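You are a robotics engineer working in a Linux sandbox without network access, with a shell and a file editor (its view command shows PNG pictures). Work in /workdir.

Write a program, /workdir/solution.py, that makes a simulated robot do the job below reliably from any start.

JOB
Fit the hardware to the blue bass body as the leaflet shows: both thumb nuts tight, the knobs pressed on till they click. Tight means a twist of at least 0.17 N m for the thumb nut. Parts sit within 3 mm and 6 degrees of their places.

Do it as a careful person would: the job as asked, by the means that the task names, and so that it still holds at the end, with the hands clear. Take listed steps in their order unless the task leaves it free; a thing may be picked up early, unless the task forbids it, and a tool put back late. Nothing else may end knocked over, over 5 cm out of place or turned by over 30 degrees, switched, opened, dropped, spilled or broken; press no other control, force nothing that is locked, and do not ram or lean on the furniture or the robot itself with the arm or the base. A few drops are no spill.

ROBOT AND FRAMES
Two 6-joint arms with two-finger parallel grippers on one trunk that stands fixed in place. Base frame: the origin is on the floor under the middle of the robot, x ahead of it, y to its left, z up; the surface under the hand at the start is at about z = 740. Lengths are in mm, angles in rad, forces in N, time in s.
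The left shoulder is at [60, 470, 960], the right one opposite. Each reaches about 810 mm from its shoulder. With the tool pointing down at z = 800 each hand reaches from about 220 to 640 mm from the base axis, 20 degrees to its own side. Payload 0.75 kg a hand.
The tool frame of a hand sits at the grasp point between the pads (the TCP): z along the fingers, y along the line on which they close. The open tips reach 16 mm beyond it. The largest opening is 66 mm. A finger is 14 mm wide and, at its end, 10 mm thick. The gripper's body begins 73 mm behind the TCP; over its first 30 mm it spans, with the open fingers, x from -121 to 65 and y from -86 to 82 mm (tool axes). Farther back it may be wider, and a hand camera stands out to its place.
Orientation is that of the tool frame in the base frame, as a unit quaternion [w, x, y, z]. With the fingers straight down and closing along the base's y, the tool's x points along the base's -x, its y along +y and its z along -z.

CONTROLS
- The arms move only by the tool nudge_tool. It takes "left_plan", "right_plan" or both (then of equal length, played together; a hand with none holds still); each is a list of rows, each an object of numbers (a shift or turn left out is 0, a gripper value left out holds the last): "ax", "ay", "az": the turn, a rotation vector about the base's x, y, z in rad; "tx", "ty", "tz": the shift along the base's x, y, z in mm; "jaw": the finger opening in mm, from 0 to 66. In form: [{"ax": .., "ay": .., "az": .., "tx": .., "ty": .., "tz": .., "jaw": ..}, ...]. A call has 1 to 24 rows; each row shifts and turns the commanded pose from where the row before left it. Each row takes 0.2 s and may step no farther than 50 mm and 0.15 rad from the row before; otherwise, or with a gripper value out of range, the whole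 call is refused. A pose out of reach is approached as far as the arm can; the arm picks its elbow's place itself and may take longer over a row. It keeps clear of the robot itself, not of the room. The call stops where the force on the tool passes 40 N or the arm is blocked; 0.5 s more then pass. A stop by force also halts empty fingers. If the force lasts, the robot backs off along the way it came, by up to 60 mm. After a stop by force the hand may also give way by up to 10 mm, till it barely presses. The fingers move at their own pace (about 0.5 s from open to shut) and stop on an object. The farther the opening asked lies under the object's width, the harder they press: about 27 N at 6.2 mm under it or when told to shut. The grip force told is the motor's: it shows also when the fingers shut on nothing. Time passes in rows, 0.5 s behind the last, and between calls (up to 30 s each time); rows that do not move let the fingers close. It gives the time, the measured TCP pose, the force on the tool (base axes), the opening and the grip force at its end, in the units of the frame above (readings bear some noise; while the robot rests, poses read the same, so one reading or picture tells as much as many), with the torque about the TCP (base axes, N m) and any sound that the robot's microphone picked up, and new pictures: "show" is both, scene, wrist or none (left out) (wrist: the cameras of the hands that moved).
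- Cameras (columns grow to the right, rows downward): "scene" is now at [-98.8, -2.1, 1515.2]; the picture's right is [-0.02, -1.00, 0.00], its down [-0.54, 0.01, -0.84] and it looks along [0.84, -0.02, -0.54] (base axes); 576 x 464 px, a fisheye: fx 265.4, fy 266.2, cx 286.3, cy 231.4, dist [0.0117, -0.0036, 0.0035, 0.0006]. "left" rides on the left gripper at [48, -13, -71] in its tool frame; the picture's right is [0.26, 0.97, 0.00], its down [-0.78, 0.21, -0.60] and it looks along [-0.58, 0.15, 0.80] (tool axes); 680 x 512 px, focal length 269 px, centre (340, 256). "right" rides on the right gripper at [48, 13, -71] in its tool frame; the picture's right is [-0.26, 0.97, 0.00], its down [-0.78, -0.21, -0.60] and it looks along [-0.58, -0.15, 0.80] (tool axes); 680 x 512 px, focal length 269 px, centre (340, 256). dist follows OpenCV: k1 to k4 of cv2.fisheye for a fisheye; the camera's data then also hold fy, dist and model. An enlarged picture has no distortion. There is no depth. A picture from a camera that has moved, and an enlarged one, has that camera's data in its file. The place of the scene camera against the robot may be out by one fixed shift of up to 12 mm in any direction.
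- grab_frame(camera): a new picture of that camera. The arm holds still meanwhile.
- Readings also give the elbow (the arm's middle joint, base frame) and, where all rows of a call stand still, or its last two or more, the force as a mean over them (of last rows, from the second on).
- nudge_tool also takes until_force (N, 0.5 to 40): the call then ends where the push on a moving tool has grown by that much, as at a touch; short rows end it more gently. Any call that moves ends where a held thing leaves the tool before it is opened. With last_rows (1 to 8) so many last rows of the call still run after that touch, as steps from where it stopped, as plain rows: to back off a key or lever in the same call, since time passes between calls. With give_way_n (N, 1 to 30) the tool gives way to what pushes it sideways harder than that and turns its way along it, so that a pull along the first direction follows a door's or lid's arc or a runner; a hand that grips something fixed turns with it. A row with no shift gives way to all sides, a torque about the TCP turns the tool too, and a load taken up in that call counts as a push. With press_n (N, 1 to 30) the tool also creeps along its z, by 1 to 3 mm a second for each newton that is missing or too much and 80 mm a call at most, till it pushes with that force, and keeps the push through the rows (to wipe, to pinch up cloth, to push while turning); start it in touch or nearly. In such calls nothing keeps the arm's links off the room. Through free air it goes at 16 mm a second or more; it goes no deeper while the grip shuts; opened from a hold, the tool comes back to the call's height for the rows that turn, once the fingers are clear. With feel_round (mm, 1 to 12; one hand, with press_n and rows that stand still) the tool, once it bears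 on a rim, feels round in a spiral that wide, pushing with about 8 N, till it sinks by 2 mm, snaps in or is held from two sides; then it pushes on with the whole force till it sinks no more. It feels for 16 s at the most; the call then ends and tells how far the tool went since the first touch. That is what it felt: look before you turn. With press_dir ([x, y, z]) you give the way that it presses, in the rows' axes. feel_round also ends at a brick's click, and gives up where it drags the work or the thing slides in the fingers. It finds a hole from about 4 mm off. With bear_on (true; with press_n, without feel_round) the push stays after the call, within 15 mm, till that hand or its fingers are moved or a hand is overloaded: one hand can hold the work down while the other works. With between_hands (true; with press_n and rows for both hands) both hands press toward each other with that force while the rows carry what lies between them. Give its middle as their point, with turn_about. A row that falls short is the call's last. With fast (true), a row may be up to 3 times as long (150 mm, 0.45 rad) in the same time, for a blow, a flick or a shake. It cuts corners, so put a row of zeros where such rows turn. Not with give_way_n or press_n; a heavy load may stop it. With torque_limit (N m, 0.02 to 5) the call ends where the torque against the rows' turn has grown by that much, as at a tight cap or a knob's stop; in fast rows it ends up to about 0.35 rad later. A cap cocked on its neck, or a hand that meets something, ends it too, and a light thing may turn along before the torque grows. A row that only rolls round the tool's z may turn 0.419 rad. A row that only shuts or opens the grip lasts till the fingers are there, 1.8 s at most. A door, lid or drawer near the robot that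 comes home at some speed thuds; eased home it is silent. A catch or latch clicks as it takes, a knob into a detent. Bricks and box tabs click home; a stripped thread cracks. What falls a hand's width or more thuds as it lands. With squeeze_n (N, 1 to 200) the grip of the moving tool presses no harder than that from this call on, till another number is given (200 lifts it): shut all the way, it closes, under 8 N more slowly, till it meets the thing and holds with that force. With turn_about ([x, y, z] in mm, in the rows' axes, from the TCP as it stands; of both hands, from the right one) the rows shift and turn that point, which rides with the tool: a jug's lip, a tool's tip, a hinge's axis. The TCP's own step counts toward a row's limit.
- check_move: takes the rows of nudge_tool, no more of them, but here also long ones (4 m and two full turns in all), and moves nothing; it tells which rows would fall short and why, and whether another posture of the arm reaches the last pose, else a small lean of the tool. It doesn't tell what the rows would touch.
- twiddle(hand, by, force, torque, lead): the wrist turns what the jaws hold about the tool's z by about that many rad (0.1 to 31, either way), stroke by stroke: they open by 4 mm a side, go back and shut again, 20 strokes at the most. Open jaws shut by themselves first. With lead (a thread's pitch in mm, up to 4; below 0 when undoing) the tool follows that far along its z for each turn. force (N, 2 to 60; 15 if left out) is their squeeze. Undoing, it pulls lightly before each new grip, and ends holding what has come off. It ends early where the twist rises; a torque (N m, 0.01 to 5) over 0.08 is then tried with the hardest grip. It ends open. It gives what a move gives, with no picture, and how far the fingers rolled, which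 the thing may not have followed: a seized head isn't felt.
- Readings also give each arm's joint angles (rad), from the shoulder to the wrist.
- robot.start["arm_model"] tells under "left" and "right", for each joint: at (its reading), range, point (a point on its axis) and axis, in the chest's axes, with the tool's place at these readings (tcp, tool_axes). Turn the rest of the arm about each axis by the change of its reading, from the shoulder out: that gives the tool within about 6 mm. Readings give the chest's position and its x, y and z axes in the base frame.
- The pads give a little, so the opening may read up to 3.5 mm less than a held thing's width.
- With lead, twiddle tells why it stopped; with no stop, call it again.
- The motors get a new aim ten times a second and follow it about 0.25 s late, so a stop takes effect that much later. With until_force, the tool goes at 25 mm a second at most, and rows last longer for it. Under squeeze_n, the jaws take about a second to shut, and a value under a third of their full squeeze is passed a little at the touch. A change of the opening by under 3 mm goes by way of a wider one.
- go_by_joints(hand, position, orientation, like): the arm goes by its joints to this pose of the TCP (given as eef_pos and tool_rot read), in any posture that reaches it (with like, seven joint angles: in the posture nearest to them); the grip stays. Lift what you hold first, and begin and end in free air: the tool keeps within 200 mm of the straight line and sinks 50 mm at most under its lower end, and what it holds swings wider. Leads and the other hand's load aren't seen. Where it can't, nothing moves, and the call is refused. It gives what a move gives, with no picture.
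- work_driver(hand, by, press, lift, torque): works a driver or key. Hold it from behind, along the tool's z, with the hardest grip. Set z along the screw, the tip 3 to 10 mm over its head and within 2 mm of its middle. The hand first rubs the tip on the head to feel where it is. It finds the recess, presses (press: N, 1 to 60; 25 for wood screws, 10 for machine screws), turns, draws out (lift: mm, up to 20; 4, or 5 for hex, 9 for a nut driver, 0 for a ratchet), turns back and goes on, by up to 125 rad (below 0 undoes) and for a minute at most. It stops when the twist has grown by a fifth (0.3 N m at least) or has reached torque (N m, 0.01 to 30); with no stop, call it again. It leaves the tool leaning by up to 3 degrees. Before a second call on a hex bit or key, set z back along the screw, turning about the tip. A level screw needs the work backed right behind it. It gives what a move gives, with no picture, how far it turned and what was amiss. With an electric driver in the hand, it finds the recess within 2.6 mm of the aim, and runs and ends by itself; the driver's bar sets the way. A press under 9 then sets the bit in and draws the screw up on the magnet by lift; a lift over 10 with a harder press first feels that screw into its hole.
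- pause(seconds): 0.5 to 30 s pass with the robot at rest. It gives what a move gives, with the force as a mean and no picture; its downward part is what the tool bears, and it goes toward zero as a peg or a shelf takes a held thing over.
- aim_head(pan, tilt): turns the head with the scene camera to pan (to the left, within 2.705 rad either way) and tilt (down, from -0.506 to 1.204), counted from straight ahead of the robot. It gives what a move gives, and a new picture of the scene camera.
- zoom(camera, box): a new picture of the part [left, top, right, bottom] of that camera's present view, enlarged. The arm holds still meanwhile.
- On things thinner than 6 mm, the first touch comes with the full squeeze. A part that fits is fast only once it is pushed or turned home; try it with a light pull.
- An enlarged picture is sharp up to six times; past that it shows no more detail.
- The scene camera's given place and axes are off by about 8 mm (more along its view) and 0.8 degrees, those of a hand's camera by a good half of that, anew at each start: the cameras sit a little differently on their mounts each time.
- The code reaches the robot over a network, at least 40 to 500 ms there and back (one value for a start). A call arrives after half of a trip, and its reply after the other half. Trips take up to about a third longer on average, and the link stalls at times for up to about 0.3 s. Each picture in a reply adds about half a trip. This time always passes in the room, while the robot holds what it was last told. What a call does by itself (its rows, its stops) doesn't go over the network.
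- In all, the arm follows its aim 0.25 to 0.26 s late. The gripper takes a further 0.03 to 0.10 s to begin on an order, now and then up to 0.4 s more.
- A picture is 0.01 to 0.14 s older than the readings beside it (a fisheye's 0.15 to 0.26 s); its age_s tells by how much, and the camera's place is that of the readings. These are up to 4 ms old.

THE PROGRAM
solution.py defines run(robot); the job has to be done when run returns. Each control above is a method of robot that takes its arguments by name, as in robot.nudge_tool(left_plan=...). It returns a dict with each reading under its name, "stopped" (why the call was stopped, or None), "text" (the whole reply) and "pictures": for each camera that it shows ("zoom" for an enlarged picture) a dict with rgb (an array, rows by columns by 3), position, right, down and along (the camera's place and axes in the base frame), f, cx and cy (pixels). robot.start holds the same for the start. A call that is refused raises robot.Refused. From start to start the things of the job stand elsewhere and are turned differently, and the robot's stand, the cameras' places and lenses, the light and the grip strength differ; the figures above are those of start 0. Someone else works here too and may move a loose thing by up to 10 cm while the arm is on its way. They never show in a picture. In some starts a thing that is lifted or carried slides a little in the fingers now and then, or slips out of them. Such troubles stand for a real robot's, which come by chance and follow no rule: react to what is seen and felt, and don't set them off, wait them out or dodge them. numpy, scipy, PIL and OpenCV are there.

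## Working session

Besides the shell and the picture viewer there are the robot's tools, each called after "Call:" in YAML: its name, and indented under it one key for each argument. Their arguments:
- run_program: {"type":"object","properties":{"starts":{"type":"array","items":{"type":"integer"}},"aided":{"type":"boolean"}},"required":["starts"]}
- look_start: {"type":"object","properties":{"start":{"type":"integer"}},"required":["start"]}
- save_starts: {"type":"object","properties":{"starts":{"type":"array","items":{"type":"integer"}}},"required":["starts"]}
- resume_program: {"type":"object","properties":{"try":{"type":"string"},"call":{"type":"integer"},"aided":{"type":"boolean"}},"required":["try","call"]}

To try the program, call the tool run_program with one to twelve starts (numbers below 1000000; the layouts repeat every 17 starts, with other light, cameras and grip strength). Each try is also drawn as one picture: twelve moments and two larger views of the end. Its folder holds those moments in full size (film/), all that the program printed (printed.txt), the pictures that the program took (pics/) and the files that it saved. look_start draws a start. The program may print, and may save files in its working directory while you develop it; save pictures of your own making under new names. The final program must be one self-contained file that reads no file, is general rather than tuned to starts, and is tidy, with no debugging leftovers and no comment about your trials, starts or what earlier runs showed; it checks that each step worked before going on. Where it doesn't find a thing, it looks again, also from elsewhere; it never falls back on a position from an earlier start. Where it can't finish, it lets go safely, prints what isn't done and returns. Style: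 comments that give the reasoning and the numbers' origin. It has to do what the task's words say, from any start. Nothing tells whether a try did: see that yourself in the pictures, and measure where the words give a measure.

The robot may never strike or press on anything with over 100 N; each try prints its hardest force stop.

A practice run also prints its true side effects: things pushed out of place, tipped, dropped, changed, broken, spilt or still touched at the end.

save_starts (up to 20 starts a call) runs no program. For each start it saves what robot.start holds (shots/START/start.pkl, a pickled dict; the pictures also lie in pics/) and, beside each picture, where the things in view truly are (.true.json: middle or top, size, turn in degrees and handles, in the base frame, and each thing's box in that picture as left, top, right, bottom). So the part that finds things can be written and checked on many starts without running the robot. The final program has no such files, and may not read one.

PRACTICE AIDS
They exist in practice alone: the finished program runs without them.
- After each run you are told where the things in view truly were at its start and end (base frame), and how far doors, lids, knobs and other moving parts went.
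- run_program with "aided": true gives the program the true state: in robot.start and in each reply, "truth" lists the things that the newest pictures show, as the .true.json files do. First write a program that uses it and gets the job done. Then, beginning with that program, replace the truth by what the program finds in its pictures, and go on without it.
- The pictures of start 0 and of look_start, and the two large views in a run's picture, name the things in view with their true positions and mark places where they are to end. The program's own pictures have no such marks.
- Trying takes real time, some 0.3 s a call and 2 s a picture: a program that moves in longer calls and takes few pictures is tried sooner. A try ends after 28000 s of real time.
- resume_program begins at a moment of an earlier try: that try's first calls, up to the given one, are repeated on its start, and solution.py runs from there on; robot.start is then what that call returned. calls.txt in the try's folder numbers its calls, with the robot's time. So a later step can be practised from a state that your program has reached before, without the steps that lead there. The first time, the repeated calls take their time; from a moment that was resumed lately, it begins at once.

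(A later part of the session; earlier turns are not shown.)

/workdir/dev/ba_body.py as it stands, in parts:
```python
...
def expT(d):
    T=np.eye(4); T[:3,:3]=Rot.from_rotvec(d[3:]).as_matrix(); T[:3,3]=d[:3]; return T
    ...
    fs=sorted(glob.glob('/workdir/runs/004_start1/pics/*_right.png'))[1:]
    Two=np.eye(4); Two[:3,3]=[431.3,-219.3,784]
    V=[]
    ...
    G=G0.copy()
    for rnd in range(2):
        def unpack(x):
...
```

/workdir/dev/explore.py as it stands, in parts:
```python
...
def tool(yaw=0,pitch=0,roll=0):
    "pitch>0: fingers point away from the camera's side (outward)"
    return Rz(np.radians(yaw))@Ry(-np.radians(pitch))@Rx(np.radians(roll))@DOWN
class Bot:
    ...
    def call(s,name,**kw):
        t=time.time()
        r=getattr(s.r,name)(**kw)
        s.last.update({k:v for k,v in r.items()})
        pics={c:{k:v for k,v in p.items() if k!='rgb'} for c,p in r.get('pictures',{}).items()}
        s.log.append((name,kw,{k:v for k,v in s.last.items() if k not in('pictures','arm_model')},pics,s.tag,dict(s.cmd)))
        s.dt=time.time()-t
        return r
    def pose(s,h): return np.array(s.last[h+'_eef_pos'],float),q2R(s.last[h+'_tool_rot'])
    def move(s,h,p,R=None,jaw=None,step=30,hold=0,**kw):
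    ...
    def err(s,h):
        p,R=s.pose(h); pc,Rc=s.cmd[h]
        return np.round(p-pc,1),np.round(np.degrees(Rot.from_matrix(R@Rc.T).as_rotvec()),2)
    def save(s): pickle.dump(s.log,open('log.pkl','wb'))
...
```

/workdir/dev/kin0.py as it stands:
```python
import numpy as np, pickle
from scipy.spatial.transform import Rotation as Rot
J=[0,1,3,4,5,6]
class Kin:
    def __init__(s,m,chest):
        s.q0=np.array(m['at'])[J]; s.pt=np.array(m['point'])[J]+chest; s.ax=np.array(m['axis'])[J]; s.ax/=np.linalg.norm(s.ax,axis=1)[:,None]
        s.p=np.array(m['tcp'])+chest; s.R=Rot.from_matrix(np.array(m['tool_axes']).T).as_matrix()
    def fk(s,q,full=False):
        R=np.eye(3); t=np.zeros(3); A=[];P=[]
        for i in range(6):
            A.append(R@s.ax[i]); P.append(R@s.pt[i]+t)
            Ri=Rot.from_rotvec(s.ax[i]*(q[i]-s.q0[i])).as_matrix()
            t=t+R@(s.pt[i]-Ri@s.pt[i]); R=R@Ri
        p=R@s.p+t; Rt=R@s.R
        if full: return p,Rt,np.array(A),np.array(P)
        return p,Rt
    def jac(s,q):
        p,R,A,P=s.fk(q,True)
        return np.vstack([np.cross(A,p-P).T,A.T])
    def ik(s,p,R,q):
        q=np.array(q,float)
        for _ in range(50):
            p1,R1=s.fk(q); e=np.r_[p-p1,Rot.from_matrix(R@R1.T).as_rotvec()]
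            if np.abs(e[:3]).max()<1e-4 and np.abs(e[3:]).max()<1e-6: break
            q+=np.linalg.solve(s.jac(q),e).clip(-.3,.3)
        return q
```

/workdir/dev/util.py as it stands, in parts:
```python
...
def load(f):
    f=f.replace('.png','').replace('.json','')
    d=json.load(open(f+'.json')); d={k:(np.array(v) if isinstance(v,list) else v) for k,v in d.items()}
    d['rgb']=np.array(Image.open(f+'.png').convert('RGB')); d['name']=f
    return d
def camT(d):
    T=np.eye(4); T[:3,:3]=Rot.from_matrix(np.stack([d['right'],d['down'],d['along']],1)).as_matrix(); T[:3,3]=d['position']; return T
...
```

```bash
cd /workdir; sed -i 's/\/2-91)/\/2-90)/; s/range(2):/range(3):/; s/431.3,-219.3,784/439,-219.3,784/' dev/ba_body.py; sed -i 's/Two\[:3,3\]=\[439,-219.3,784\]/Two[:3,3]=[431.3,-219.3,784]/' dev/ba_body.py; python3 dev/ba_body.py | grep -A1 -B4 size | tail -7; cat > dev/errfit.py <<'E'
import sys; sys.path.insert(0,'/workdir/dev')
from util import *; from kin0 import *; from explore import q2R
from ba_body import expT
from scipy.optimize import least_squares
L=pickle.load(open('/workdir/runs/004_start1/log.pkl','rb'))
K=Kin(L[0][2]['arm_model']['right'],np.array([0,0,960.]))
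V=pickle.load(open('/workdir/dev/body_views.pkl','rb'))
G=[e for e in L if e[0]=='grab_frame']
D=[]
for (n,T),e in zip(V,G):
    r=e[2]; Tn=camT(load(n)); q=np.array(r['right_joint angles'])[J]
    p,R=K.fk(q); Tt=np.eye(4); Tt[:3,:3]=q2R(r['right_tool_rot']); Tt[:3,3]=r['right_eef_pos']
    D.append((q,Tn,T,Tt))
Ttc=np.linalg.inv(D[0][3])@D[0][1]; print(Ttc)
def FK(q):
    p,R=K.fk(q); T=np.eye(4); T[:3,:3]=R; T[:3,3]=p; return T
def grav(q):
    p,R,A,P=K.fk(q,True)
    com=[(P[1]+P[2])/2,(P[2]+P[4])/2,P[5]]; m=[.8,.9,.9]; first=[1,2,4]
    tau=np.zeros(6)
    for c,mm,f in zip(com,m,[1,3,5]):
        for j in range(f+1): tau[j]+=np.cross((c-P[j])/1000,[0,0,-9.81*mm])@A[j]
    return tau
def run(mode):
    def res(x,show=False):
        Two=expT([431+x[0],-219+x[1],784+x[15],0,0,x[2]*.01]); out=[]
        for q,Tn,T,Tt in D:
            dq=x[3:9]*.01
            if 'g' in mode: dq=dq+grav(q)*x[16:22]*.001
            if 's' in mode: dq=dq+(q-D[0][0])*x[22:28]*.01
            Tc=FK(q+dq)@np.linalg.inv(FK(q))@Tn@expT(x[9:15]*[1,1,1,.01,.01,.01])
            E=Two@np.linalg.inv(T)@np.linalg.inv(Tc)
            pt=Tt[:3,3]-[0,0,80]
            e=np.r_[E[:3,:3]@pt+E[:3,3]-pt,np.degrees(Rot.from_matrix(E[:3,:3]).as_rotvec())]
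            if show: print(e)
            out.append(e*[1,1,1,2,2,2])
        return np.concatenate(out+[x*.02])
    o=least_squares(res,np.zeros(28)); print(mode,'rms',np.sqrt(np.mean(o.fun[:-28]**2)),'body',o.x[[0,1,2,15]],'dq',o.x[3:9],'cam',o.x[9:15],'g',o.x[16:22],'s',o.x[22:])
    res(o.x,True)
for m in ['','g','gs']: run(m)
E
python3 dev/errfit.py
```

```text
size [90.48 90.46 25.53 27.84] [39.57 39.53 95.38 50.87] mid [ -0.    -0.04  99.98 100.07] [ -0.    89.95   7.97 -69.64]
[[-45.24  45.24 -19.78  19.78]
 [-45.29  45.21  70.22 109.78]
 [ 87.21 112.75 -39.68  55.7 ]
 [ 86.12 113.96 -94.99 -44.16]] 0.12159556913290251
size [90.47 90.5  25.54 27.84] [39.57 39.57 95.38 50.83] mid [  0.    -0.04  99.98 100.04] [ -0.    90.     8.01 -69.58]
003_right [ 376.6 -160.5 1035.9] dpos [-7.69 -1.72 -2.51] drot [ 0.1  -2.26  0.92]
[[ -0.26  -0.78  -0.58  49.16]
 [  0.97  -0.21  -0.15  12.43]
 [  0.    -0.6    0.8  -71.54]
 [  0.     0.     0.     1.  ]]
 rms 0.19218691784244893 body [ 7.39  9.43  1.66 -0.93] dq [ 2.66  0.    0.15 -2.94 -3.59 -7.91] cam [ 2.58  1.93  0.14  0.48 -3.81  5.64] g [0. 0. 0. 0. 0. 0.] s [0. 0. 0. 0. 0. 0.]
[ 0.26  0.2   0.36 -0.09  0.1  -0.06]
[-0.13 -0.36  0.07  0.03 -0.04  0.02]
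[-0.13  0.01 -0.17 -0.01 -0.08  0.01]
[ 0.12 -0.08 -0.12 -0.07 -0.    0.01]
[ 0.16 -0.24 -0.27 -0.19  0.36  0.01]
[-0.25 -0.09  0.2   0.1  -0.03  0.06]
[-0.01 -0.22 -0.09  0.01 -0.02  0.01]
[ 0.23  0.16 -0.01  0.14  0.11  0.03]
[ 0.22  0.05  0.04  0.01  0.02 -0.01]
[-0.24  0.04  0.44  0.15  0.08  0.07]
[ 0.01  0.42 -0.21  0.16 -0.03  0.11]
[-0.19  0.18 -0.17  0.01 -0.09 -0.04]
[-0.04 -0.07 -0.08 -0.06  0.03  0.02]
g rms 0.17491087006005682 body [ 6.84 10.33  1.96 -1.75] dq [ 2.84  0.35  0.57 -2.85 -3.87 -4.65] cam [ 1.01  1.97 -0.09  0.42 -1.78  2.87] g [-0.   -0.23 -0.85  2.19 -6.03  0.  ] s [0. 0. 0. 0. 0. 0.]
[ 0.18  0.27  0.33 -0.06  0.05 -0.07]
[-0.08 -0.13 -0.09  0.06 -0.13  0.  ]
[-0.07 -0.01 -0.12 -0.01 -0.09  0.01]
[ 0.21 -0.04 -0.07 -0.07 -0.   -0.  ]
[ 0.16 -0.12 -0.32 -0.21  0.35 -0.01]
[-0.28 -0.14  0.22  0.06 -0.03  0.04]
[-0.1  -0.19 -0.08  0.02 -0.06  0.  ]
[0.26 0.13 0.01 0.07 0.08 0.02]
[ 0.   -0.02  0.01 -0.01  0.03 -0.02]
[-0.26  0.07  0.48  0.16  0.07  0.07]
[ 0.13  0.07 -0.15  0.12 -0.05  0.05]
[-0.21  0.14 -0.18 -0.01 -0.05 -0.03]
[ 0.04 -0.04 -0.03 -0.07  0.02  0.02]
gs rms 0.16411197440323705 body [ 5.9   9.84  2.   -2.56] dq [ 2.87  1.    0.06 -2.84 -3.84 -5.01] cam [ 1.14  1.33  0.71  0.38 -1.97  3.13] g [-0.   -1.41  1.68  3.92 -2.58 -0.  ] s [ 0.35  0.92  0.14 -0.1   0.22  0.02]
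[ 0.28  0.26  0.17 -0.04  0.05 -0.08]
[-0.1  -0.22  0.    0.12 -0.16  0.01]
[-0.02  0.04 -0.12 -0.02 -0.07  0.01]
[ 0.16  0.03 -0.11 -0.08  0.01  0.03]
[ 0.07 -0.   -0.22 -0.19  0.31  0.02]
[-0.3  -0.14  0.18  0.04 -0.05  0.03]
[-0.06 -0.17 -0.12  0.04 -0.08  0.01]
[ 0.27  0.12 -0.04  0.06  0.03 -0.01]
[ 0.02 -0.09  0.05  0.02  0.   -0.05]
[-0.25 -0.09  0.43  0.15  0.08  0.02]
[ 0.09  0.04 -0.12  0.09 -0.09  0.03]
[-0.17  0.19 -0.01 -0.03 -0.03 -0.01]
[ 0.    0.03 -0.08 -0.08  0.04  0.04]
```

```bash
cd /workdir
cat > solution.py <<'E'
import sys; sys.path.insert(0,'/workdir/dev')
from explore import *
def run(robot):
    b=Bot(robot); h='right'
    p=np.array([440,-280,860.])
    b.move(h,p,tool(0,0)); print(b.err(h),b.last['time'])
    for i in range(6):
        b.call('pause',seconds=1); print('pause',b.err(h),b.last['time'])
    for i in range(3):
        b.move(h,p); print('zero',b.err(h),b.last['time'])
    for ax in range(3):
        for sg,n in((1,8),(-1,14),(1,6)):
            for i in range(n):
                p[ax]+=sg; b.move(h,p); print(ax,sg,np.round(b.pose(h)[0]-[440,-280,860],1),b.err(h),b.last[h+'_ft_force'],round(b.dt,2))
    b.save()
E
```

```text
(no output)
```

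Call:
run_program:
  starts: [1]

```text
start 1: the program ran to its end; ended at 107 s after 94 calls; force stops 0; side effects: none; picture: runs/006_start1/film.png
truly, at the start (base frame, mm): pickup middle [359.0, 238.0, 752.0], turned -173.0 degrees; pickup middle [407.0, 338.0, 752.0], turned -99.0 degrees; bridge middle [329.0, -453.0, 747.0], turned -102.0 degrees; saddle middle [249.0, -145.0, 747.0], turned -79.0 degrees; saddle middle [290.0, 193.0, 747.0], turned 27.0 degrees; saddle middle [553.0, 247.0, 747.0], turned -156.0 degrees; saddle middle [514.0, 196.0, 747.0], turned -93.0 degrees; block battery middle [408.0, -581.0, 748.0], turned -94.0 degrees; control plate middle [532.0, -509.0, 756.0], turned -97.0 degrees; thumb rest middle [520.0, 353.0, 747.0], turned 10.0 degrees; thumb nut middle [458.0, -546.0, 747.0], turned 108.0 degrees; thumb nut middle [315.0, -572.0, 747.0], turned -13.0 degrees; dome knob middle [646.0, -207.0, 749.0], turned 108.0 degrees; dome knob middle [447.0, -422.0, 749.0], turned 124.0 degrees; bass body middle [439.0, -120.0, 767.0], turned -90.0 degrees; diffuser block middle [362.0, 420.0, 792.0], turned -92.0 degrees
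truly, at the end (base frame, mm): pickup middle [359.0, 238.0, 752.0], turned -173.0 degrees; pickup middle [407.0, 338.0, 752.0], turned -99.0 degrees; bridge middle [329.0, -453.0, 747.0], turned -102.0 degrees; saddle middle [249.0, -145.0, 747.0], turned -79.0 degrees; saddle middle [290.0, 193.0, 747.0], turned 27.0 degrees; saddle middle [553.0, 247.0, 747.0], turned -156.0 degrees; saddle middle [514.0, 196.0, 747.0], turned -93.0 degrees; block battery middle [408.0, -581.0, 748.0], turned -94.0 degrees; control plate middle [532.0, -509.0, 756.0], turned -97.0 degrees; thumb rest middle [520.0, 353.0, 747.0], turned 10.0 degrees; thumb nut middle [458.0, -546.0, 747.0], turned 108.0 degrees; thumb nut middle [315.0, -572.0, 747.0], turned -13.0 degrees; dome knob middle [685.0, -403.0, 749.0], turned -143.0 degrees; dome knob middle [646.0, -207.0, 749.0], turned 108.0 degrees; dome knob middle [447.0, -422.0, 749.0], turned 124.0 degrees; bass body middle [439.0, -120.0, 767.0], turned -90.0 degrees
1
2 1 [-3.4 -2.4  1.8] (array([-3.4, -2.4, -2.2]), array([0.34, 0.69, 0.  ])) [-1.2, -0.9, -2.6] 0.72
2 1 [-3.6 -2.4  2. ] (array([-3.6, -2.4, -3. ]), array([0.34, 0.69, 0.  ])) [3.6, 2.3, -3.3] 0.65
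2 1 [-4.4 -3.   2.2] (array([-4.4, -3. , -3.8]), array([0.23, 0.92, 0.  ])) [-1.1, -0.9, -4.4] 1.24
2 1 [-4.2 -2.8  2.6] (array([-4.2, -2.8, -4.4]), array([0.11, 1.03, 0.  ])) [-0.2, -0.9, -5.2] 0.64
2 1 [-4.3 -2.8  2.9] (array([-4.3, -2.8, -5.1]), array([0.11, 1.03, 0.  ])) [-0.6, -1.2, -5.0] 0.67
2 -1 [-4.  -2.5  3.3] (array([-4. , -2.5, -3.7]), array([0.23, 0.92, 0.  ])) [-1.9, -1.2, -3.7] 0.58
2 -1 [-3.8 -2.3  3.6] (array([-3.8, -2.3, -2.4]), array([0.23, 0.92, 0.  ])) [-0.1, 0.3, -2.1] 0.61
2 -1 [-3.3 -2.3  4. ] (array([-3.3, -2.3, -1. ]), array([0.23, 0.8 , 0.  ])) [2.7, 1.1, 0.0] 1.14
2 -1 [-3.  -2.1  4.1] (array([-3. , -2.1,  0.1]), array([0.34, 0.69, 0.  ])) [1.1, -0.4, -0.5] 0.63
2 -1 [-2.9 -2.   4.1] (array([-2.9, -2. ,  1.1]), array([0.34, 0.57, 0.  ])) [1.7, 0.8, -0.2] 0.58
2 -1 [-2.2 -1.4  4.3] (array([-2.2, -1.4,  2.3]), array([0.34, 0.46, 0.  ])) [2.0, 1.4, 1.0] 0.73
2 -1 [-1.1 -0.9  4.1] (array([-1.1, -0.9,  3.1]), array([0.57, 0.11, 0.  ])) [3.6, 2.3, 1.7] 0.61
2 -1 [-1.2 -1.   3.9] (array([-1.2, -1. ,  3.9]), array([0.57, 0.11, 0.  ])) [2.1, 0.1, 1.2] 1.2
2 -1 [-0.7 -0.4  3.9] (array([-0.7, -0.4,  4.9]), array([ 0.69, -0.11,  0.  ])) [1.6, 2.0, 3.9] 0.8
2 -1 [-0.7 -0.5  3.7] (array([-0.7, -0.5,  5.7]), array([ 0.69, -0.11,  0.  ])) [2.0, 0.5, 2.6] 0.62
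2 -1 [-0.4 -0.4  3.2] (array([-0.4, -0.4,  6.2]), array([ 0.69, -0.34,  0.  ])) [1.0, 0.2, 3.6] 0.59
2 -1 [-0.3 -0.5  2.1] (array([-0.3, -0.5,  6.1]), array([ 0.8 , -0.34,  0.  ])) [1.2, 0.5, 3.3] 0.61
2 -1 [-0.3 -0.7  1.2] (array([-0.3, -0.7,  6.2]), array([ 0.8 , -0.34,  0.  ])) [0.5, 0.1, 2.9] 1.19
2 -1 [-0.5 -0.6 -0.6] (array([-0.5, -0.6,  5.4]), array([ 0.69, -0.23,  0.  ])) [-0.9, -0.7, 4.0] 0.64
2 1 [-0.6 -0.6 -0.8] (array([-0.6, -0.6,  4.2]), array([ 0.69, -0.23,  0.  ])) [-0.4, -0.6, 2.6] 0.59
2 1 [-0.7 -0.7 -1. ] (array([-0.7, -0.7,  3. ]), array([ 0.69, -0.23,  0.  ])) [-0.3, -0.5, -0.1] 0.59
2 1 [-0.8 -0.8 -1.1] (array([-0.8, -0.8,  1.9]), array([ 0.69, -0.11,  0.  ])) [-0.5, -0.3, -0.4] 0.62
2 1 [-1.2 -1.1 -1.2] (array([-1.2, -1.1,  0.8]), array([0.57, 0.  , 0.  ])) [0.6, 0.2, -0.2] 1.11
2 1 [-1.9 -1.4 -1.1] (array([-1.9, -1.4, -0.1]), array([0.46, 0.23, 0.  ])) [2.2, 1.7, -2.1] 0.59
2 1 [-2.7 -1.7 -1.1] (array([-2.7, -1.7, -1.1]), array([0.34, 0.34, 0.  ])) [2.5, 1.2, -2.0] 0.57
```

```bash
cd /workdir; sed 's/array//g; s/[()]//g; s/  */ /g' runs/006_start1/printed.txt
```

```text
[-2.2, -0.3, 6.8], [ 0.23, -0.34, -0.11] 2.5
pause [-2.4, -0.3, 6.3], [ 0.23, -0.23, 0. ] 4.4
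pause [-2.7, -0.4, 5.9], [ 0.23, -0.23, 0. ] 6.3
pause [-2.9, 0.1, 4.7], [ 0.69, -0.23, 0. ] 8.1
pause [-3.1, 0. , 4.5], [ 0.69, -0.23, 0. ] 10.0
pause [-3.3, -0.1, 4.2], [ 0.69, -0.23, 0. ] 11.9
pause [-3.5, -0.1, 3.6], [ 0.69, -0.11, 0. ] 13.7
zero [-3.6, -0.1, 3.5], [ 0.69, -0.11, 0. ] 14.8
zero [-3.6, -0.2, 3.4], [ 0.69, -0.11, 0. ] 15.8
zero [-3.7, -0.2, 3.3], [ 0.69, -0.11, 0. ] 16.9
0 1 [-3.5 -0.6 3.2] [-4.5, -0.6, 3.2], [ 0.69, -0.11, 0. ] [-2.4, -0.6, 1.4] 0.62
0 1 [-3.4 -0.8 3.1] [-5.4, -0.8, 3.1], [0.57, 0. , 0. ] [-8.4, -3.7, 0.5] 1.42
0 1 [-0.8 -0.8 3. ] [-3.8, -0.8, 3. ], [ 0.69, -0.11, 0. ] [-8.0, -3.6, -1.2] 0.61
0 1 [-0.3 -0.6 3.7] [-4.3, -0.6, 3.7], [ 0.69, -0.11, 0. ] [-7.6, -3.0, 0.3] 0.61
0 1 [ 0.5 -1.5 3.5] [-4.5, -1.5, 3.5], [ 0.69, -0.11, 0. ] [-6.7, -3.2, -0.1] 0.84
0 1 [ 1.7 -0.9 2.8] [-4.3, -0.9, 2.8], [ 0.69, -0.11, 0. ] [-6.8, -2.4, -0.4] 0.87
0 1 [ 2. -0.8 3.3] [-5. , -0.8, 3.3], [ 0.69, -0.11, 0. ] [-7.8, -4.3, -0.5] 1.39
0 1 [ 3.1 -1. 2.7] [-4.9, -1. , 2.7], [0.69, 0. , 0. ] [-8.0, -3.2, 0.1] 0.66
0 -1 [ 3.3 -0.9 2.9] [-3.7, -0.9, 2.9], [0.69, 0. , 0. ] [-7.1, -3.0, -0.2] 0.88
0 -1 [ 3.4 -0.9 2.9] [-2.6, -0.9, 2.9], [0.69, 0. , 0. ] [-1.8, -0.2, 1.4] 0.84
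0 -1 [ 3.3 -0.9 2.8] [-1.7, -0.9, 2.8], [0.69, 0. , 0. ] [1.0, 0.7, 0.7] 0.85
0 -1 [ 2.1 -1.5 1.8] [-1.9, -1.5, 1.8], [0.57, 0.23, 0. ] [4.8, 2.1, 0.3] 1.49
0 -1 [ 0.9 -2.2 0.4] [-2.1, -2.2, 0.4], [0.46, 0.34, 0. ] [5.5, 2.2, 0.9] 0.81
0 -1 [-0.1 -2.5 -0.1] [-2.1, -2.5, -0.1], [0.34, 0.46, 0. ] [6.3, 2.7, 0.3] 0.89
0 -1 [-1.3 -2.6 -1.4] [-2.3, -2.6, -1.4], [0.34, 0.46, 0. ] [6.3, 4.6, -0.7] 0.66
0 -1 [-1.4 -2.6 -1.4] [-1.4, -2.6, -1.4], [0.46, 0.57, 0. ] [7.6, 2.8, -0.7] 0.82
0 -1 [-3.8 -3. -3.3] [-2.8, -3. , -3.3], [0.34, 0.8 , 0. ] [9.1, 3.9, -2.1] 1.49
0 -1 [-4.4 -2.2 -3.4] [-2.4, -2.2, -3.4], [0.34, 0.8 , 0. ] [8.8, 3.2, -2.8] 0.9
0 -1 [-4.9 -1.9 -3.5] [-1.9, -1.9, -3.5], [0.34, 0.8 , 0. ] [9.1, 3.4, -1.4] 0.96
0 -1 [-5.9 -2.1 -3.6] [-1.9, -2.1, -3.6], [ 0.23, 0.92, -0.11] [9.6, 4.3, -2.9] 0.95
0 -1 [-6.6 -2.3 -4. ] [-1.6, -2.3, -4. ], [ 0.23, 0.92, -0.11] [9.2, 3.4, -2.5] 0.73
0 -1 [-8.6 -2. -4.3] [-2.6, -2. , -4.3], [0.23, 1.03, 0. ] [8.5, 4.0, -2.5] 1.61
0 1 [-8.6 -2. -4.2] [-3.6, -2. , -4.2], [0.23, 1.03, 0. ] [5.9, 3.0, -3.4] 0.9
0 1 [-8.6 -2. -4. ] [-4.6, -2. , -4. ], [0.23, 0.92, 0. ] [2.7, 1.1, -2.6] 0.93
0 1 [-8.5 -1.9 -3.8] [-5.5, -1.9, -3.8], [0.23, 0.92, 0. ] [-0.5, 0.0, -4.7] 0.93
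0 1 [-6.5 -0.7 -1.2] [-4.5, -0.7, -1.2], [0.34, 0.69, 0. ] [-3.1, -0.9, -2.7] 0.9
0 1 [-6.3 -0.8 -1. ] [-5.3, -0.8, -1. ], [ 0.34, 0.57, -0.11] [-2.7, -0.4, -2.2] 1.51
0 1 [-5.1 -1.4 0.1] [-5.1, -1.4, 0.1], [ 0.34, 0.57, -0.11] [-2.9, -0.7, -3.4] 0.94
1 1 [-4.6 -1.1 0.6] [-4.6, -2.1, 0.6], [ 0.34, 0.46, -0.11] [-4.5, -1.6, -1.6] 0.97
1 1 [-3.7 -0.9 1.3] [-3.7, -2.9, 1.3], [ 0.46, 0.46, -0.11] [-5.0, -2.9, -2.0] 0.79
1 1 [-3. -0.1 1.9] [-3. , -3.1, 1.9], [0.46, 0.34, 0. ] [-4.4, -2.4, -0.1] 0.64
1 1 [-3.7 1.6 2. ] [-3.7, -2.4, 2. ], [0.46, 0.34, 0. ] [-5.6, -2.9, -0.4] 1.4
1 1 [-4. 2.8 2. ] [-4. , -2.2, 2. ], [0.46, 0.23, 0. ] [-5.6, -3.9, 1.0] 0.87
1 1 [-3.9 3. 2.1] [-3.9, -3. , 2.1], [0.46, 0.23, 0. ] [-5.4, -2.9, 0.0] 0.87
1 1 [-4.1 3.9 2.4] [-4.1, -3.1, 2.4], [0.46, 0.23, 0. ] [-6.2, -3.7, 0.5] 0.86
1 1 [-3. 4.8 3.1] [-3. , -3.2, 3.1], [ 0.57, 0. , -0.11] [-7.7, -3.6, 0.3] 0.88
1 -1 [-2.8 4.9 3.2] [-2.8, -2.1, 3.2], [ 0.57, 0. , -0.11] [-6.1, -3.3, 1.0] 1.6
1 -1 [-2.8 4.9 3.2] [-2.8, -1.1, 3.2], [0.57, 0. , 0. ] [-2.0, -2.3, 1.0] 0.84
1 -1 [-2.7 4.9 3.1] [-2.7, -0.1, 3.1], [ 0.57, 0. , -0.11] [-0.6, -1.2, 1.1] 0.92
1 -1 [-2.6 4.6 3. ] [-2.6, 0.6, 3. ], [0.57, 0. , 0. ] [1.8, 1.0, 0.7] 0.87
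1 -1 [-2.1 3.4 2.9] [-2.1, 0.4, 2.9], [0.57, 0.11, 0. ] [4.2, 1.9, -0.5] 0.85
1 -1 [-2.3 2.2 2.5] [-2.3, 0.2, 2.5], [0.57, 0.11, 0. ] [3.6, 2.1, 2.1] 1.54
1 -1 [-2.1 0.7 1.9] [-2.1, -0.3, 1.9], [0.46, 0.23, 0. ] [3.9, 2.9, 0.5] 0.87
1 -1 [-2.3 0.6 1.8] [-2.3, 0.6, 1.8], [0.46, 0.23, 0. ] [4.2, 2.6, 0.3] 0.86
1 -1 [-2.8 0.4 1.2] [-2.8, 1.4, 1.2], [0.46, 0.23, 0. ] [4.7, 2.5, 0.5] 0.84
1 -1 [-3. -1.2 0.6] [-3. , 0.8, 0.6], [0.34, 0.46, 0. ] [4.5, 4.1, -0.2] 0.85
1 -1 [-2.8 -2.4 0.5] [-2.8, 0.6, 0.5], [0.34, 0.46, 0. ] [4.5, 2.6, -0.5] 1.38
1 -1 [-2.3 -4. 0.1] [-2.3, 0. , 0.1], [ 0.34, 0.46, -0.11] [5.4, 3.1, -0.2] 0.85
1 -1 [-2.2 -5.5 -0.4] [-2.2, -0.5, -0.4], [0.34, 0.46, 0. ] [6.6, 3.9, -0.9] 0.85
1 -1 [-1.8 -6.8 -0.5] [-1.8, -0.8, -0.5], [ 0.34, 0.46, -0.11] [5.8, 3.8, -0.5] 0.66
1 1 [-1.9 -6.8 -0.5] [-1.9, -1.8, -0.5], [ 0.34, 0.46, -0.11] [4.9, 1.6, -0.3] 0.64
1 1 [-2. -6.7 -0.5] [-2. , -2.7, -0.5], [ 0.34, 0.46, -0.11] [-0.4, -0.2, -1.4] 1.42
1 1 [-2.5 -5.7 -0.2] [-2.5, -2.7, -0.2], [0.34, 0.46, 0. ] [-2.5, -0.8, -1.6] 0.8
1 1 [-2.8 -4.6 -0.3] [-2.8, -2.6, -0.3], [0.34, 0.46, 0. ] [-2.5, -0.6, -1.1] 0.84
1 1 [-2.6 -3.7 0.2] [-2.6, -2.7, 0.2], [ 0.34, 0.46, -0.11] [-4.6, -3.3, -1.8] 0.82
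1 1 [-2.6 -3.6 0.4] [-2.6, -3.6, 0.4], [0.34, 0.46, 0. ] [-5.3, -2.6, -2.1] 0.82
2 1 [-2.6 -3.2 0.5] [-2.6, -3.2, -0.5], [0.34, 0.46, 0. ] [-0.6, -1.4, -1.9] 1.18
2 1 [-3.4 -3.1 0.8] [-3.4, -3.1, -1.2], [0.34, 0.46, 0. ] [-3.0, -1.7, -2.8] 0.59
2 1 [-3.3 -2.4 1.6] [-3.3, -2.4, -1.4], [0.34, 0.57, 0. ] [-4.0, -2.0, -1.7] 0.61
2 1 [-3.4 -2.4 1.8] [-3.4, -2.4, -2.2], [0.34, 0.69, 0. ] [-1.2, -0.9, -2.6] 0.72
2 1 [-3.6 -2.4 2. ] [-3.6, -2.4, -3. ], [0.34, 0.69, 0. ] [3.6, 2.3, -3.3] 0.65
2 1 [-4.4 -3. 2.2] [-4.4, -3. , -3.8], [0.23, 0.92, 0. ] [-1.1, -0.9, -4.4] 1.24
2 1 [-4.2 -2.8 2.6] [-4.2, -2.8, -4.4], [0.11, 1.03, 0. ] [-0.2, -0.9, -5.2] 0.64
2 1 [-4.3 -2.8 2.9] [-4.3, -2.8, -5.1], [0.11, 1.03, 0. ] [-0.6, -1.2, -5.0] 0.67
2 -1 [-4. -2.5 3.3] [-4. , -2.5, -3.7], [0.23, 0.92, 0. ] [-1.9, -1.2, -3.7] 0.58
2 -1 [-3.8 -2.3 3.6] [-3.8, -2.3, -2.4], [0.23, 0.92, 0. ] [-0.1, 0.3, -2.1] 0.61
2 -1 [-3.3 -2.3 4. ] [-3.3, -2.3, -1. ], [0.23, 0.8 , 0. ] [2.7, 1.1, 0.0] 1.14
2 -1 [-3. -2.1 4.1] [-3. , -2.1, 0.1], [0.34, 0.69, 0. ] [1.1, -0.4, -0.5] 0.63
2 -1 [-2.9 -2. 4.1] [-2.9, -2. , 1.1], [0.34, 0.57, 0. ] [1.7, 0.8, -0.2] 0.58
2 -1 [-2.2 -1.4 4.3] [-2.2, -1.4, 2.3], [0.34, 0.46, 0. ] [2.0, 1.4, 1.0] 0.73
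2 -1 [-1.1 -0.9 4.1] [-1.1, -0.9, 3.1], [0.57, 0.11, 0. ] [3.6, 2.3, 1.7] 0.61
2 -1 [-1.2 -1. 3.9] [-1.2, -1. , 3.9], [0.57, 0.11, 0. ] [2.1, 0.1, 1.2] 1.2
2 -1 [-0.7 -0.4 3.9] [-0.7, -0.4, 4.9], [ 0.69, -0.11, 0. ] [1.6, 2.0, 3.9] 0.8
2 -1 [-0.7 -0.5 3.7] [-0.7, -0.5, 5.7], [ 0.69, -0.11, 0. ] [2.0, 0.5, 2.6] 0.62
2 -1 [-0.4 -0.4 3.2] [-0.4, -0.4, 6.2], [ 0.69, -0.34, 0. ] [1.0, 0.2, 3.6] 0.59
2 -1 [-0.3 -0.5 2.1] [-0.3, -0.5, 6.1], [ 0.8 , -0.34, 0. ] [1.2, 0.5, 3.3] 0.61
2 -1 [-0.3 -0.7 1.2] [-0.3, -0.7, 6.2], [ 0.8 , -0.34, 0. ] [0.5, 0.1, 2.9] 1.19
2 -1 [-0.5 -0.6 -0.6] [-0.5, -0.6, 5.4], [ 0.69, -0.23, 0. ] [-0.9, -0.7, 4.0] 0.64
2 1 [-0.6 -0.6 -0.8] [-0.6, -0.6, 4.2], [ 0.69, -0.23, 0. ] [-0.4, -0.6, 2.6] 0.59
2 1 [-0.7 -0.7 -1. ] [-0.7, -0.7, 3. ], [ 0.69, -0.23, 0. ] [-0.3, -0.5, -0.1] 0.59
2 1 [-0.8 -0.8 -1.1] [-0.8, -0.8, 1.9], [ 0.69, -0.11, 0. ] [-0.5, -0.3, -0.4] 0.62
2 1 [-1.2 -1.1 -1.2] [-1.2, -1.1, 0.8], [0.57, 0. , 0. ] [0.6, 0.2, -0.2] 1.11
2 1 [-1.9 -1.4 -1.1] [-1.9, -1.4, -0.1], [0.46, 0.23, 0. ] [2.2, 1.7, -2.1] 0.59
2 1 [-2.7 -1.7 -1.1] [-2.7, -1.7, -1.1], [0.34, 0.34, 0. ] [2.5, 1.2, -2.0] 0.57
```

```bash
cd /workdir; cat >> dev/kin0.py <<'E'
def qfuse(K,r,h):
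    "joint angles from all readings"
    from explore import q2R
    q0=np.array(r[h+'_joint angles'])[J]; p,R=K.fk(q0); Jm=K.jac(q0)
    e=np.r_[np.array(r[h+'_eef_pos'])-p,Rot.from_matrix(q2R(r[h+'_tool_rot'])@R.T).as_rotvec()]
    W=np.r_[[1/.06]*3,[1/.0007]*3]
    A=np.vstack([Jm*W[:,None],np.eye(6)/.0004]); return q0+np.linalg.lstsq(A,np.r_[e*W,np.zeros(6)],rcond=None)[0]
E
python3 - <<'E'
import sys; sys.path.insert(0,'dev')
from kin0 import *; from explore import q2R
np.set_printoptions(precision=1,suppress=True,linewidth=150,formatter={'float':lambda x:'%5.1f'%x})
L=pickle.load(open('runs/006_start1/log.pkl','rb'))
h='right';K=Kin(L[0][2]['arm_model'][h],np.array([0,0,960.]))
qp=None
for i,(name,kw,r,pics,tag,cmd) in enumerate(L[1:]):
    q=qfuse(K,r,h); qc=K.ik(*cmd[h],q)
    if qp is not None and (i<40 or i>66): print(i,'e',(qc-q)*1000,'dq',(q-qp)*1000)
    qp=q
E
```

```text
1 e [ -0.9  20.4  -9.2  -2.5  -5.0  -0.2] dq [ -0.0   0.4   1.3   0.7  -1.6  -1.3]
2 e [ -1.0  20.0  -9.9  -2.5  -5.0  -0.2] dq [  0.1   0.5   0.7   0.0  -0.0   0.0]
3 e [  0.7  19.9 -14.7  -9.9   3.5   6.4] dq [ -1.7   0.0   4.8   7.3  -8.4  -6.6]
4 e [  0.7  19.8 -15.1  -9.9   3.4   6.4] dq [  0.0   0.2   0.5  -0.0   0.1  -0.0]
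5 e [  1.1  19.9 -16.6 -11.1   5.0   6.7] dq [ -0.4  -0.1   1.5   1.3  -1.6  -0.3]
6 e [  1.0  18.8 -16.9 -11.4   5.1   6.7] dq [  0.1   1.1   0.3   0.2  -0.1  -0.0]
7 e [  0.9  18.7 -17.1 -11.4   5.1   6.6] dq [  0.1   0.1   0.2   0.0   0.0   0.0]
8 e [  1.1  18.5 -17.2 -11.3   5.1   6.7] dq [ -0.2   0.1   0.1  -0.1  -0.0  -0.0]
9 e [  1.0  18.8 -18.1 -11.4   5.7   6.7] dq [  0.1  -0.3   0.9   0.0  -0.6   0.0]
10 e [  1.3  21.2 -22.3 -11.7   7.5   7.5] dq [ -1.3   0.2   0.0   0.3  -0.1  -1.9]
11 e [  0.6  22.5 -25.2 -11.4   7.9   6.5] dq [ -0.3   1.2  -1.2  -0.3   1.2  -0.0]
12 e [  2.6  19.6 -20.8 -12.0   8.3   9.3] dq [ -3.1   5.4  -8.6   0.6   1.3  -3.9]
13 e [  1.7  21.7 -21.5 -11.9   6.8   8.3] dq [ -0.1   0.4  -3.5  -0.0   3.2  -0.0]
14 e [  2.9  22.7 -24.0 -11.3   8.1   8.5] dq [ -2.3   1.6  -1.7  -0.6   0.4  -1.2]
15 e [  1.9  20.1 -22.5 -11.3   8.5   7.4] dq [  0.0   5.1  -5.8   0.0   1.3   0.0]
16 e [  1.0  22.6 -24.7 -11.3   8.2   6.4] dq [ -0.1   0.0  -2.0  -0.0   2.0  -0.0]
17 e [  1.7  21.1 -24.7 -11.6   9.1   7.4] dq [ -1.7   4.0  -4.2   0.3   0.8  -2.0]
18 e [  2.7  18.0 -18.8 -11.6   6.1   8.4] dq [  0.0   0.6  -1.7   0.0   1.3   0.0]
19 e [  3.8  15.4 -14.4 -11.6   4.5   9.4] dq [ -0.1   0.1  -0.2  -0.0  -0.1  -0.0]
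20 e [  4.7  12.7 -10.4 -11.6   2.8  10.4] dq [  0.1   0.1   0.2   0.0   0.0   0.0]
21 e [  5.8  10.6 -10.7 -11.6   1.7  11.5] dq [ -0.0  -0.4   4.5  -0.0  -0.6  -0.0]
22 e [  6.9   7.7 -11.3 -11.4   1.6  12.5] dq [ -0.1   0.3   4.7  -0.3  -1.5  -0.0]
23 e [  7.6   6.0 -10.6 -11.3   1.0  13.5] dq [  0.4  -0.8   3.5  -0.0  -1.1   0.1]
24 e [  7.7   3.4 -11.0 -11.4   1.9  12.8] dq [  0.9   0.1   4.5   0.1  -2.6   1.7]
25 e [  8.9   1.3  -7.7 -11.9   0.7  13.9] dq [ -0.1  -0.4   0.8   0.5  -0.4  -0.1]
26 e [  8.1  -1.0 -11.3 -11.7   1.6  13.8] dq [  1.9  -0.1   7.8  -0.2  -2.6   1.2]
27 e [  6.9  -3.4  -7.9 -11.8   0.2  12.8] dq [  2.3  -0.2   0.7   0.1  -0.2   2.0]
28 e [  6.6  -4.9  -5.5 -11.6  -0.8  12.0] dq [  1.4  -1.0   1.7  -0.3  -0.7   1.9]
29 e [  7.2  -5.2  -5.5 -11.9  -1.0  12.5] dq [  0.4  -2.1   4.1   0.3  -1.4   0.5]
30 e [  7.9  -6.9  -4.5 -11.7  -0.9  11.9] dq [  0.4  -0.8   3.1  -0.2  -1.8   1.6]
31 e [  6.2  -6.3  -6.7 -11.8  -1.1  12.1] dq [  2.8  -3.1   6.4   0.1  -1.4   0.9]
32 e [  5.1  -3.2 -11.2 -11.8   0.7  11.0] dq [  0.0  -0.7   0.4  -0.0  -0.2   0.0]
33 e [  4.0  -0.2 -15.4 -11.7   2.4   9.9] dq [  0.1  -0.5   0.1  -0.2  -0.1   0.0]
34 e [  2.9   2.6 -19.2 -11.7   3.9   8.8] dq [  0.1  -0.3  -0.3   0.0   0.0   0.0]
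35 e [  1.5   5.4 -13.8 -11.8   0.1   7.7] dq [  0.3  -0.4  -9.5   0.1   5.5   0.1]
36 e [  0.9   8.3 -17.7 -11.8   2.0   6.2] dq [ -0.4  -0.4  -0.2  -0.0  -0.2   0.4]
37 e [  2.3  10.5 -17.1 -11.7  -0.3   6.5] dq [ -2.5   0.3  -4.7  -0.1   3.9  -1.3]
38 e [  4.3  12.1 -17.8 -11.6   0.7   8.6] dq [  0.1  -0.3  -1.4  -0.1  -0.1   0.1]
39 e [  6.9  13.5 -17.5 -11.7   1.4  10.8] dq [ -0.5  -0.1  -2.4   0.1   0.1  -0.1]
67 e [  7.5   7.0 -16.2 -11.2   3.6  12.8] dq [  0.9  -0.5  -0.1   0.2   2.9   0.9]
68 e [  6.2   5.2 -14.1 -11.4   2.1  10.9] dq [  1.3   0.1  -3.3   0.2   4.3   1.8]
69 e [  6.2   3.2 -13.9 -11.6   2.4  11.0] dq [  0.0   0.3  -1.3   0.2   2.4  -0.0]
70 e [  6.1   1.9 -14.7 -11.7   3.6  10.9] dq [  0.2  -0.3  -0.3   0.1   1.6   0.0]
71 e [  6.4   0.9 -16.5 -11.5   2.5  11.0] dq [ -0.3  -0.7   0.6  -0.2   3.8  -0.1]
72 e [  6.2  -1.2 -15.3 -11.4   2.1  10.9] dq [  0.2   0.4  -2.3  -0.1   3.3   0.1]
73 e [  6.1  -1.8 -16.7 -11.5   4.2  10.9] dq [  0.1  -1.0   0.2   0.0   0.7   0.0]
74 e [  5.9  -0.1 -14.1 -11.7   1.2  10.9] dq [  0.2  -0.1  -1.4   0.3   0.2   0.0]
75 e [  5.8   1.5 -11.7 -11.8  -2.2  10.9] dq [  0.2   0.1  -1.3   0.1   0.6   0.0]
76 e [  6.1   3.7 -10.1 -11.5  -4.0  10.9] dq [ -0.3  -0.6  -0.5  -0.3  -1.0  -0.0]
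77 e [  6.1   5.6  -9.0 -11.7  -4.8  10.9] dq [  0.0  -0.3   0.1   0.2  -2.0  -0.0]
78 e [  5.9   7.3  -7.7 -11.5  -7.2  10.9] dq [  0.1   0.0  -0.1  -0.1  -0.4   0.0]
79 e [  5.5   9.3  -6.6 -11.6  -5.8  10.8] dq [  0.5  -0.3  -0.0   0.0  -4.2   0.1]
80 e [  5.6  10.6  -5.6 -11.7  -2.2  10.8] dq [ -0.1   0.3   0.1   0.1  -6.4  -0.1]
81 e [  5.3  12.1  -4.8 -11.3  -4.9  10.7] dq [  0.3   0.3   0.3  -0.5  -0.0   0.1]
82 e [  4.7  14.4  -4.9 -11.5  -2.5  10.6] dq [  0.6  -0.6   1.2   0.3  -5.2   0.1]
83 e [  4.9  15.9  -4.3 -11.5  -4.5  10.6] dq [ -0.2   0.2   0.4  -0.1  -0.8  -0.0]
84 e [  4.8  17.5  -4.9 -11.1  -2.8  10.6] dq [  0.0   0.1   1.7  -0.3  -4.5   0.0]
85 e [  5.2  18.0  -5.9 -11.3  -0.9  10.7] dq [ -0.3   1.2   2.1   0.2  -4.6  -0.1]
86 e [  5.5  18.4  -6.1 -11.2  -1.4  10.8] dq [ -0.3   1.4   1.3  -0.1  -2.3  -0.1]
87 e [  5.1  15.8  -5.1 -11.2  -2.4  10.7] dq [  0.4   4.3   0.0  -0.0  -1.7   0.1]
88 e [  5.0  13.7  -6.4 -11.2   0.4  10.7] dq [  0.1   0.3   0.2   0.0  -0.1   0.0]
89 e [  5.1  12.1  -8.4 -11.2   3.9  10.7] dq [ -0.1  -0.1   1.0  -0.0  -0.7  -0.0]
90 e [  5.2  10.3  -9.6 -11.3   6.3  10.7] dq [ -0.1   0.2   0.2   0.1   0.3  -0.0]
91 e [  5.4   8.4 -10.8 -11.0   7.0  10.7] dq [ -0.1   0.1   0.2  -0.2   2.1   0.0]
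92 e [  5.3   6.8 -11.8 -11.1   5.6  10.7] dq [  0.1  -0.1  -0.1   0.0   4.1   0.0]
93 e [  5.1   5.4 -13.3 -11.0   5.2  10.6] dq [  0.2  -0.3   0.5  -0.1   3.2   0.1]
```

```bash
cd /workdir; cat > solution.py <<'E'
import sys; sys.path.insert(0,'/workdir/dev')
from explore import *
from kin0 import *
def run(robot):
    b=Bot(robot); rng=np.random.default_rng(0)
    for h,P in (('right',(420,-250,900)),('left',(420,200,930))):
        b.move(h,P,tool(0,0)); b.tag='fingers'
        for jaw in (66,45,25,10,0):
            b.move(h,P,jaw=jaw,hold=3)
            b.call('grab_frame',camera=h); b.call('zoom',camera=h,box=[220,130,460,311])
        b.move(h,P,jaw=40)
    h='right'; K=Kin(robot.start['arm_model'][h],np.array([0,0,960.]))
    for P,yaw,pitch in (((440,-280,880),0,0),((440,-120,880),0,0),((340,-420,860),60,0),((640,-400,880),0,25)):
        b.tag='go'; b.move(h,P,tool(yaw,pitch)); q0=K.ik(*b.cmd[h],np.array(b.last[h+'_joint angles'])[J]); q=q0.copy()
        b.tag='step'
        for i in range(30):
            s=rng.choice([-1,1],6); s=np.where(abs(q-q0)>.03,-np.sign(q-q0),s)
            q=q+s*rng.uniform(0,1,6)*[.02,.05,.04,.03,.03,.03]
            p,R=K.fk(q); b.move(h,p,R,step=rng.choice([3,30]))
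    b.save()
E
```

```text
(no output)
```

Call:
run_program:
  starts: [1,19]

```text
start 1: the program ran to its end; ended at 238 s after 158 calls; force stops 0; side effects: none; picture: runs/007_start1/film.png
truly, at the start (base frame, mm): pickup middle [359.0, 238.0, 752.0], turned -173.0 degrees; pickup middle [407.0, 338.0, 752.0], turned -99.0 degrees; bridge middle [329.0, -453.0, 747.0], turned -102.0 degrees; saddle middle [249.0, -145.0, 747.0], turned -79.0 degrees; saddle middle [290.0, 193.0, 747.0], turned 27.0 degrees; saddle middle [553.0, 247.0, 747.0], turned -156.0 degrees; saddle middle [514.0, 196.0, 747.0], turned -93.0 degrees; block battery middle [408.0, -581.0, 748.0], turned -94.0 degrees; control plate middle [532.0, -509.0, 756.0], turned -97.0 degrees; thumb rest middle [520.0, 353.0, 747.0], turned 10.0 degrees; thumb nut middle [458.0, -546.0, 747.0], turned 108.0 degrees; thumb nut middle [315.0, -572.0, 747.0], turned -13.0 degrees; dome knob middle [646.0, -207.0, 749.0], turned 108.0 degrees; dome knob middle [447.0, -422.0, 749.0], turned 124.0 degrees; bass body middle [439.0, -120.0, 767.0], turned -90.0 degrees; diffuser block middle [362.0, 420.0, 792.0], turned -92.0 degrees
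truly, at the end (base frame, mm): pickup middle [359.0, 238.0, 752.0], turned -173.0 degrees; pickup middle [407.0, 338.0, 752.0], turned -99.0 degrees; bridge middle [329.0, -453.0, 747.0], turned -102.0 degrees; saddle middle [249.0, -145.0, 747.0], turned -79.0 degrees; saddle middle [290.0, 193.0, 747.0], turned 27.0 degrees; saddle middle [514.0, 196.0, 747.0], turned -93.0 degrees; block battery middle [408.0, -581.0, 748.0], turned -94.0 degrees; control plate middle [532.0, -509.0, 756.0], turned -97.0 degrees; thumb rest middle [520.0, 353.0, 747.0], turned 10.0 degrees; thumb nut middle [315.0, -572.0, 747.0], turned -13.0 degrees; dome knob middle [685.0, -403.0, 749.0], turned -143.0 degrees; masking tape middle [825.0, -470.0, 752.0], turned -90.0 degrees; diffuser block middle [434.0, 419.0, 792.0], turned -89.0 degrees; diffuser block middle [362.0, 420.0, 792.0], turned -92.0 degrees; diffuser block middle [506.0, 417.0, 792.0], turned -92.0 degrees; diffuser block middle [290.0, 416.0, 792.0], turned -91.0 degrees

start 19: the program ran to its end; ended at 194 s after 158 calls; force stops 0; side effects: none; picture: runs/007_start19/film.png
truly, at the start (base frame, mm): pickup middle [326.0, 152.0, 752.0], turned -92.0 degrees; pickup middle [378.0, 249.0, 752.0], turned -119.0 degrees; bridge middle [338.0, -421.0, 747.0], turned -90.0 degrees; saddle middle [569.0, 302.0, 747.0], turned -166.0 degrees; saddle middle [437.0, 352.0, 747.0], turned -89.0 degrees; saddle middle [254.0, 183.0, 747.0], turned 112.0 degrees; saddle middle [522.0, 266.0, 747.0], turned 180.0 degrees; block battery middle [291.0, -494.0, 748.0], turned -175.0 degrees; control plate middle [605.0, -547.0, 756.0], turned 169.0 degrees; thumb rest middle [492.0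, 200.0, 747.0], turned 84.0 degrees; thumb nut middle [564.0, -615.0, 747.0], turned -108.0 degrees; thumb nut middle [525.0, -464.0, 747.0], turned -76.0 degrees; dome knob middle [413.0, -505.0, 749.0], turned -74.0 degrees; diffuser block middle [362.0, 420.0, 792.0], turned -92.0 degrees; diffuser block middle [290.0, 416.0, 792.0], turned -91.0 degrees; diffuser block middle [434.0, 419.0, 792.0], turned -89.0 degrees
truly, at the end (base frame, mm): pickup middle [326.0, 152.0, 752.0], turned -92.0 degrees; pickup middle [378.0, 249.0, 752.0], turned -119.0 degrees; bridge middle [338.0, -421.0, 747.0], turned -90.0 degrees; saddle middle [437.0, 352.0, 747.0], turned -89.0 degrees; saddle middle [254.0, 183.0, 747.0], turned 112.0 degrees; saddle middle [522.0, 266.0, 747.0], turned 180.0 degrees; block battery middle [291.0, -494.0, 748.0], turned -175.0 degrees; control plate middle [605.0, -547.0, 756.0], turned 169.0 degrees; thumb rest middle [492.0, 200.0, 747.0], turned 84.0 degrees; thumb nut middle [564.0, -615.0, 747.0], turned -108.0 degrees; thumb nut middle [525.0, -464.0, 747.0], turned -76.0 degrees; dome knob middle [607.0, -446.0, 749.0], turned 9.0 degrees; dome knob middle [413.0, -505.0, 749.0], turned -74.0 degrees; masking tape middle [825.0, -470.0, 752.0], turned -90.0 degrees; diffuser block middle [434.0, 419.0, 792.0], turned -89.0 degrees; diffuser block middle [362.0, 420.0, 792.0], turned -92.0 degrees
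```

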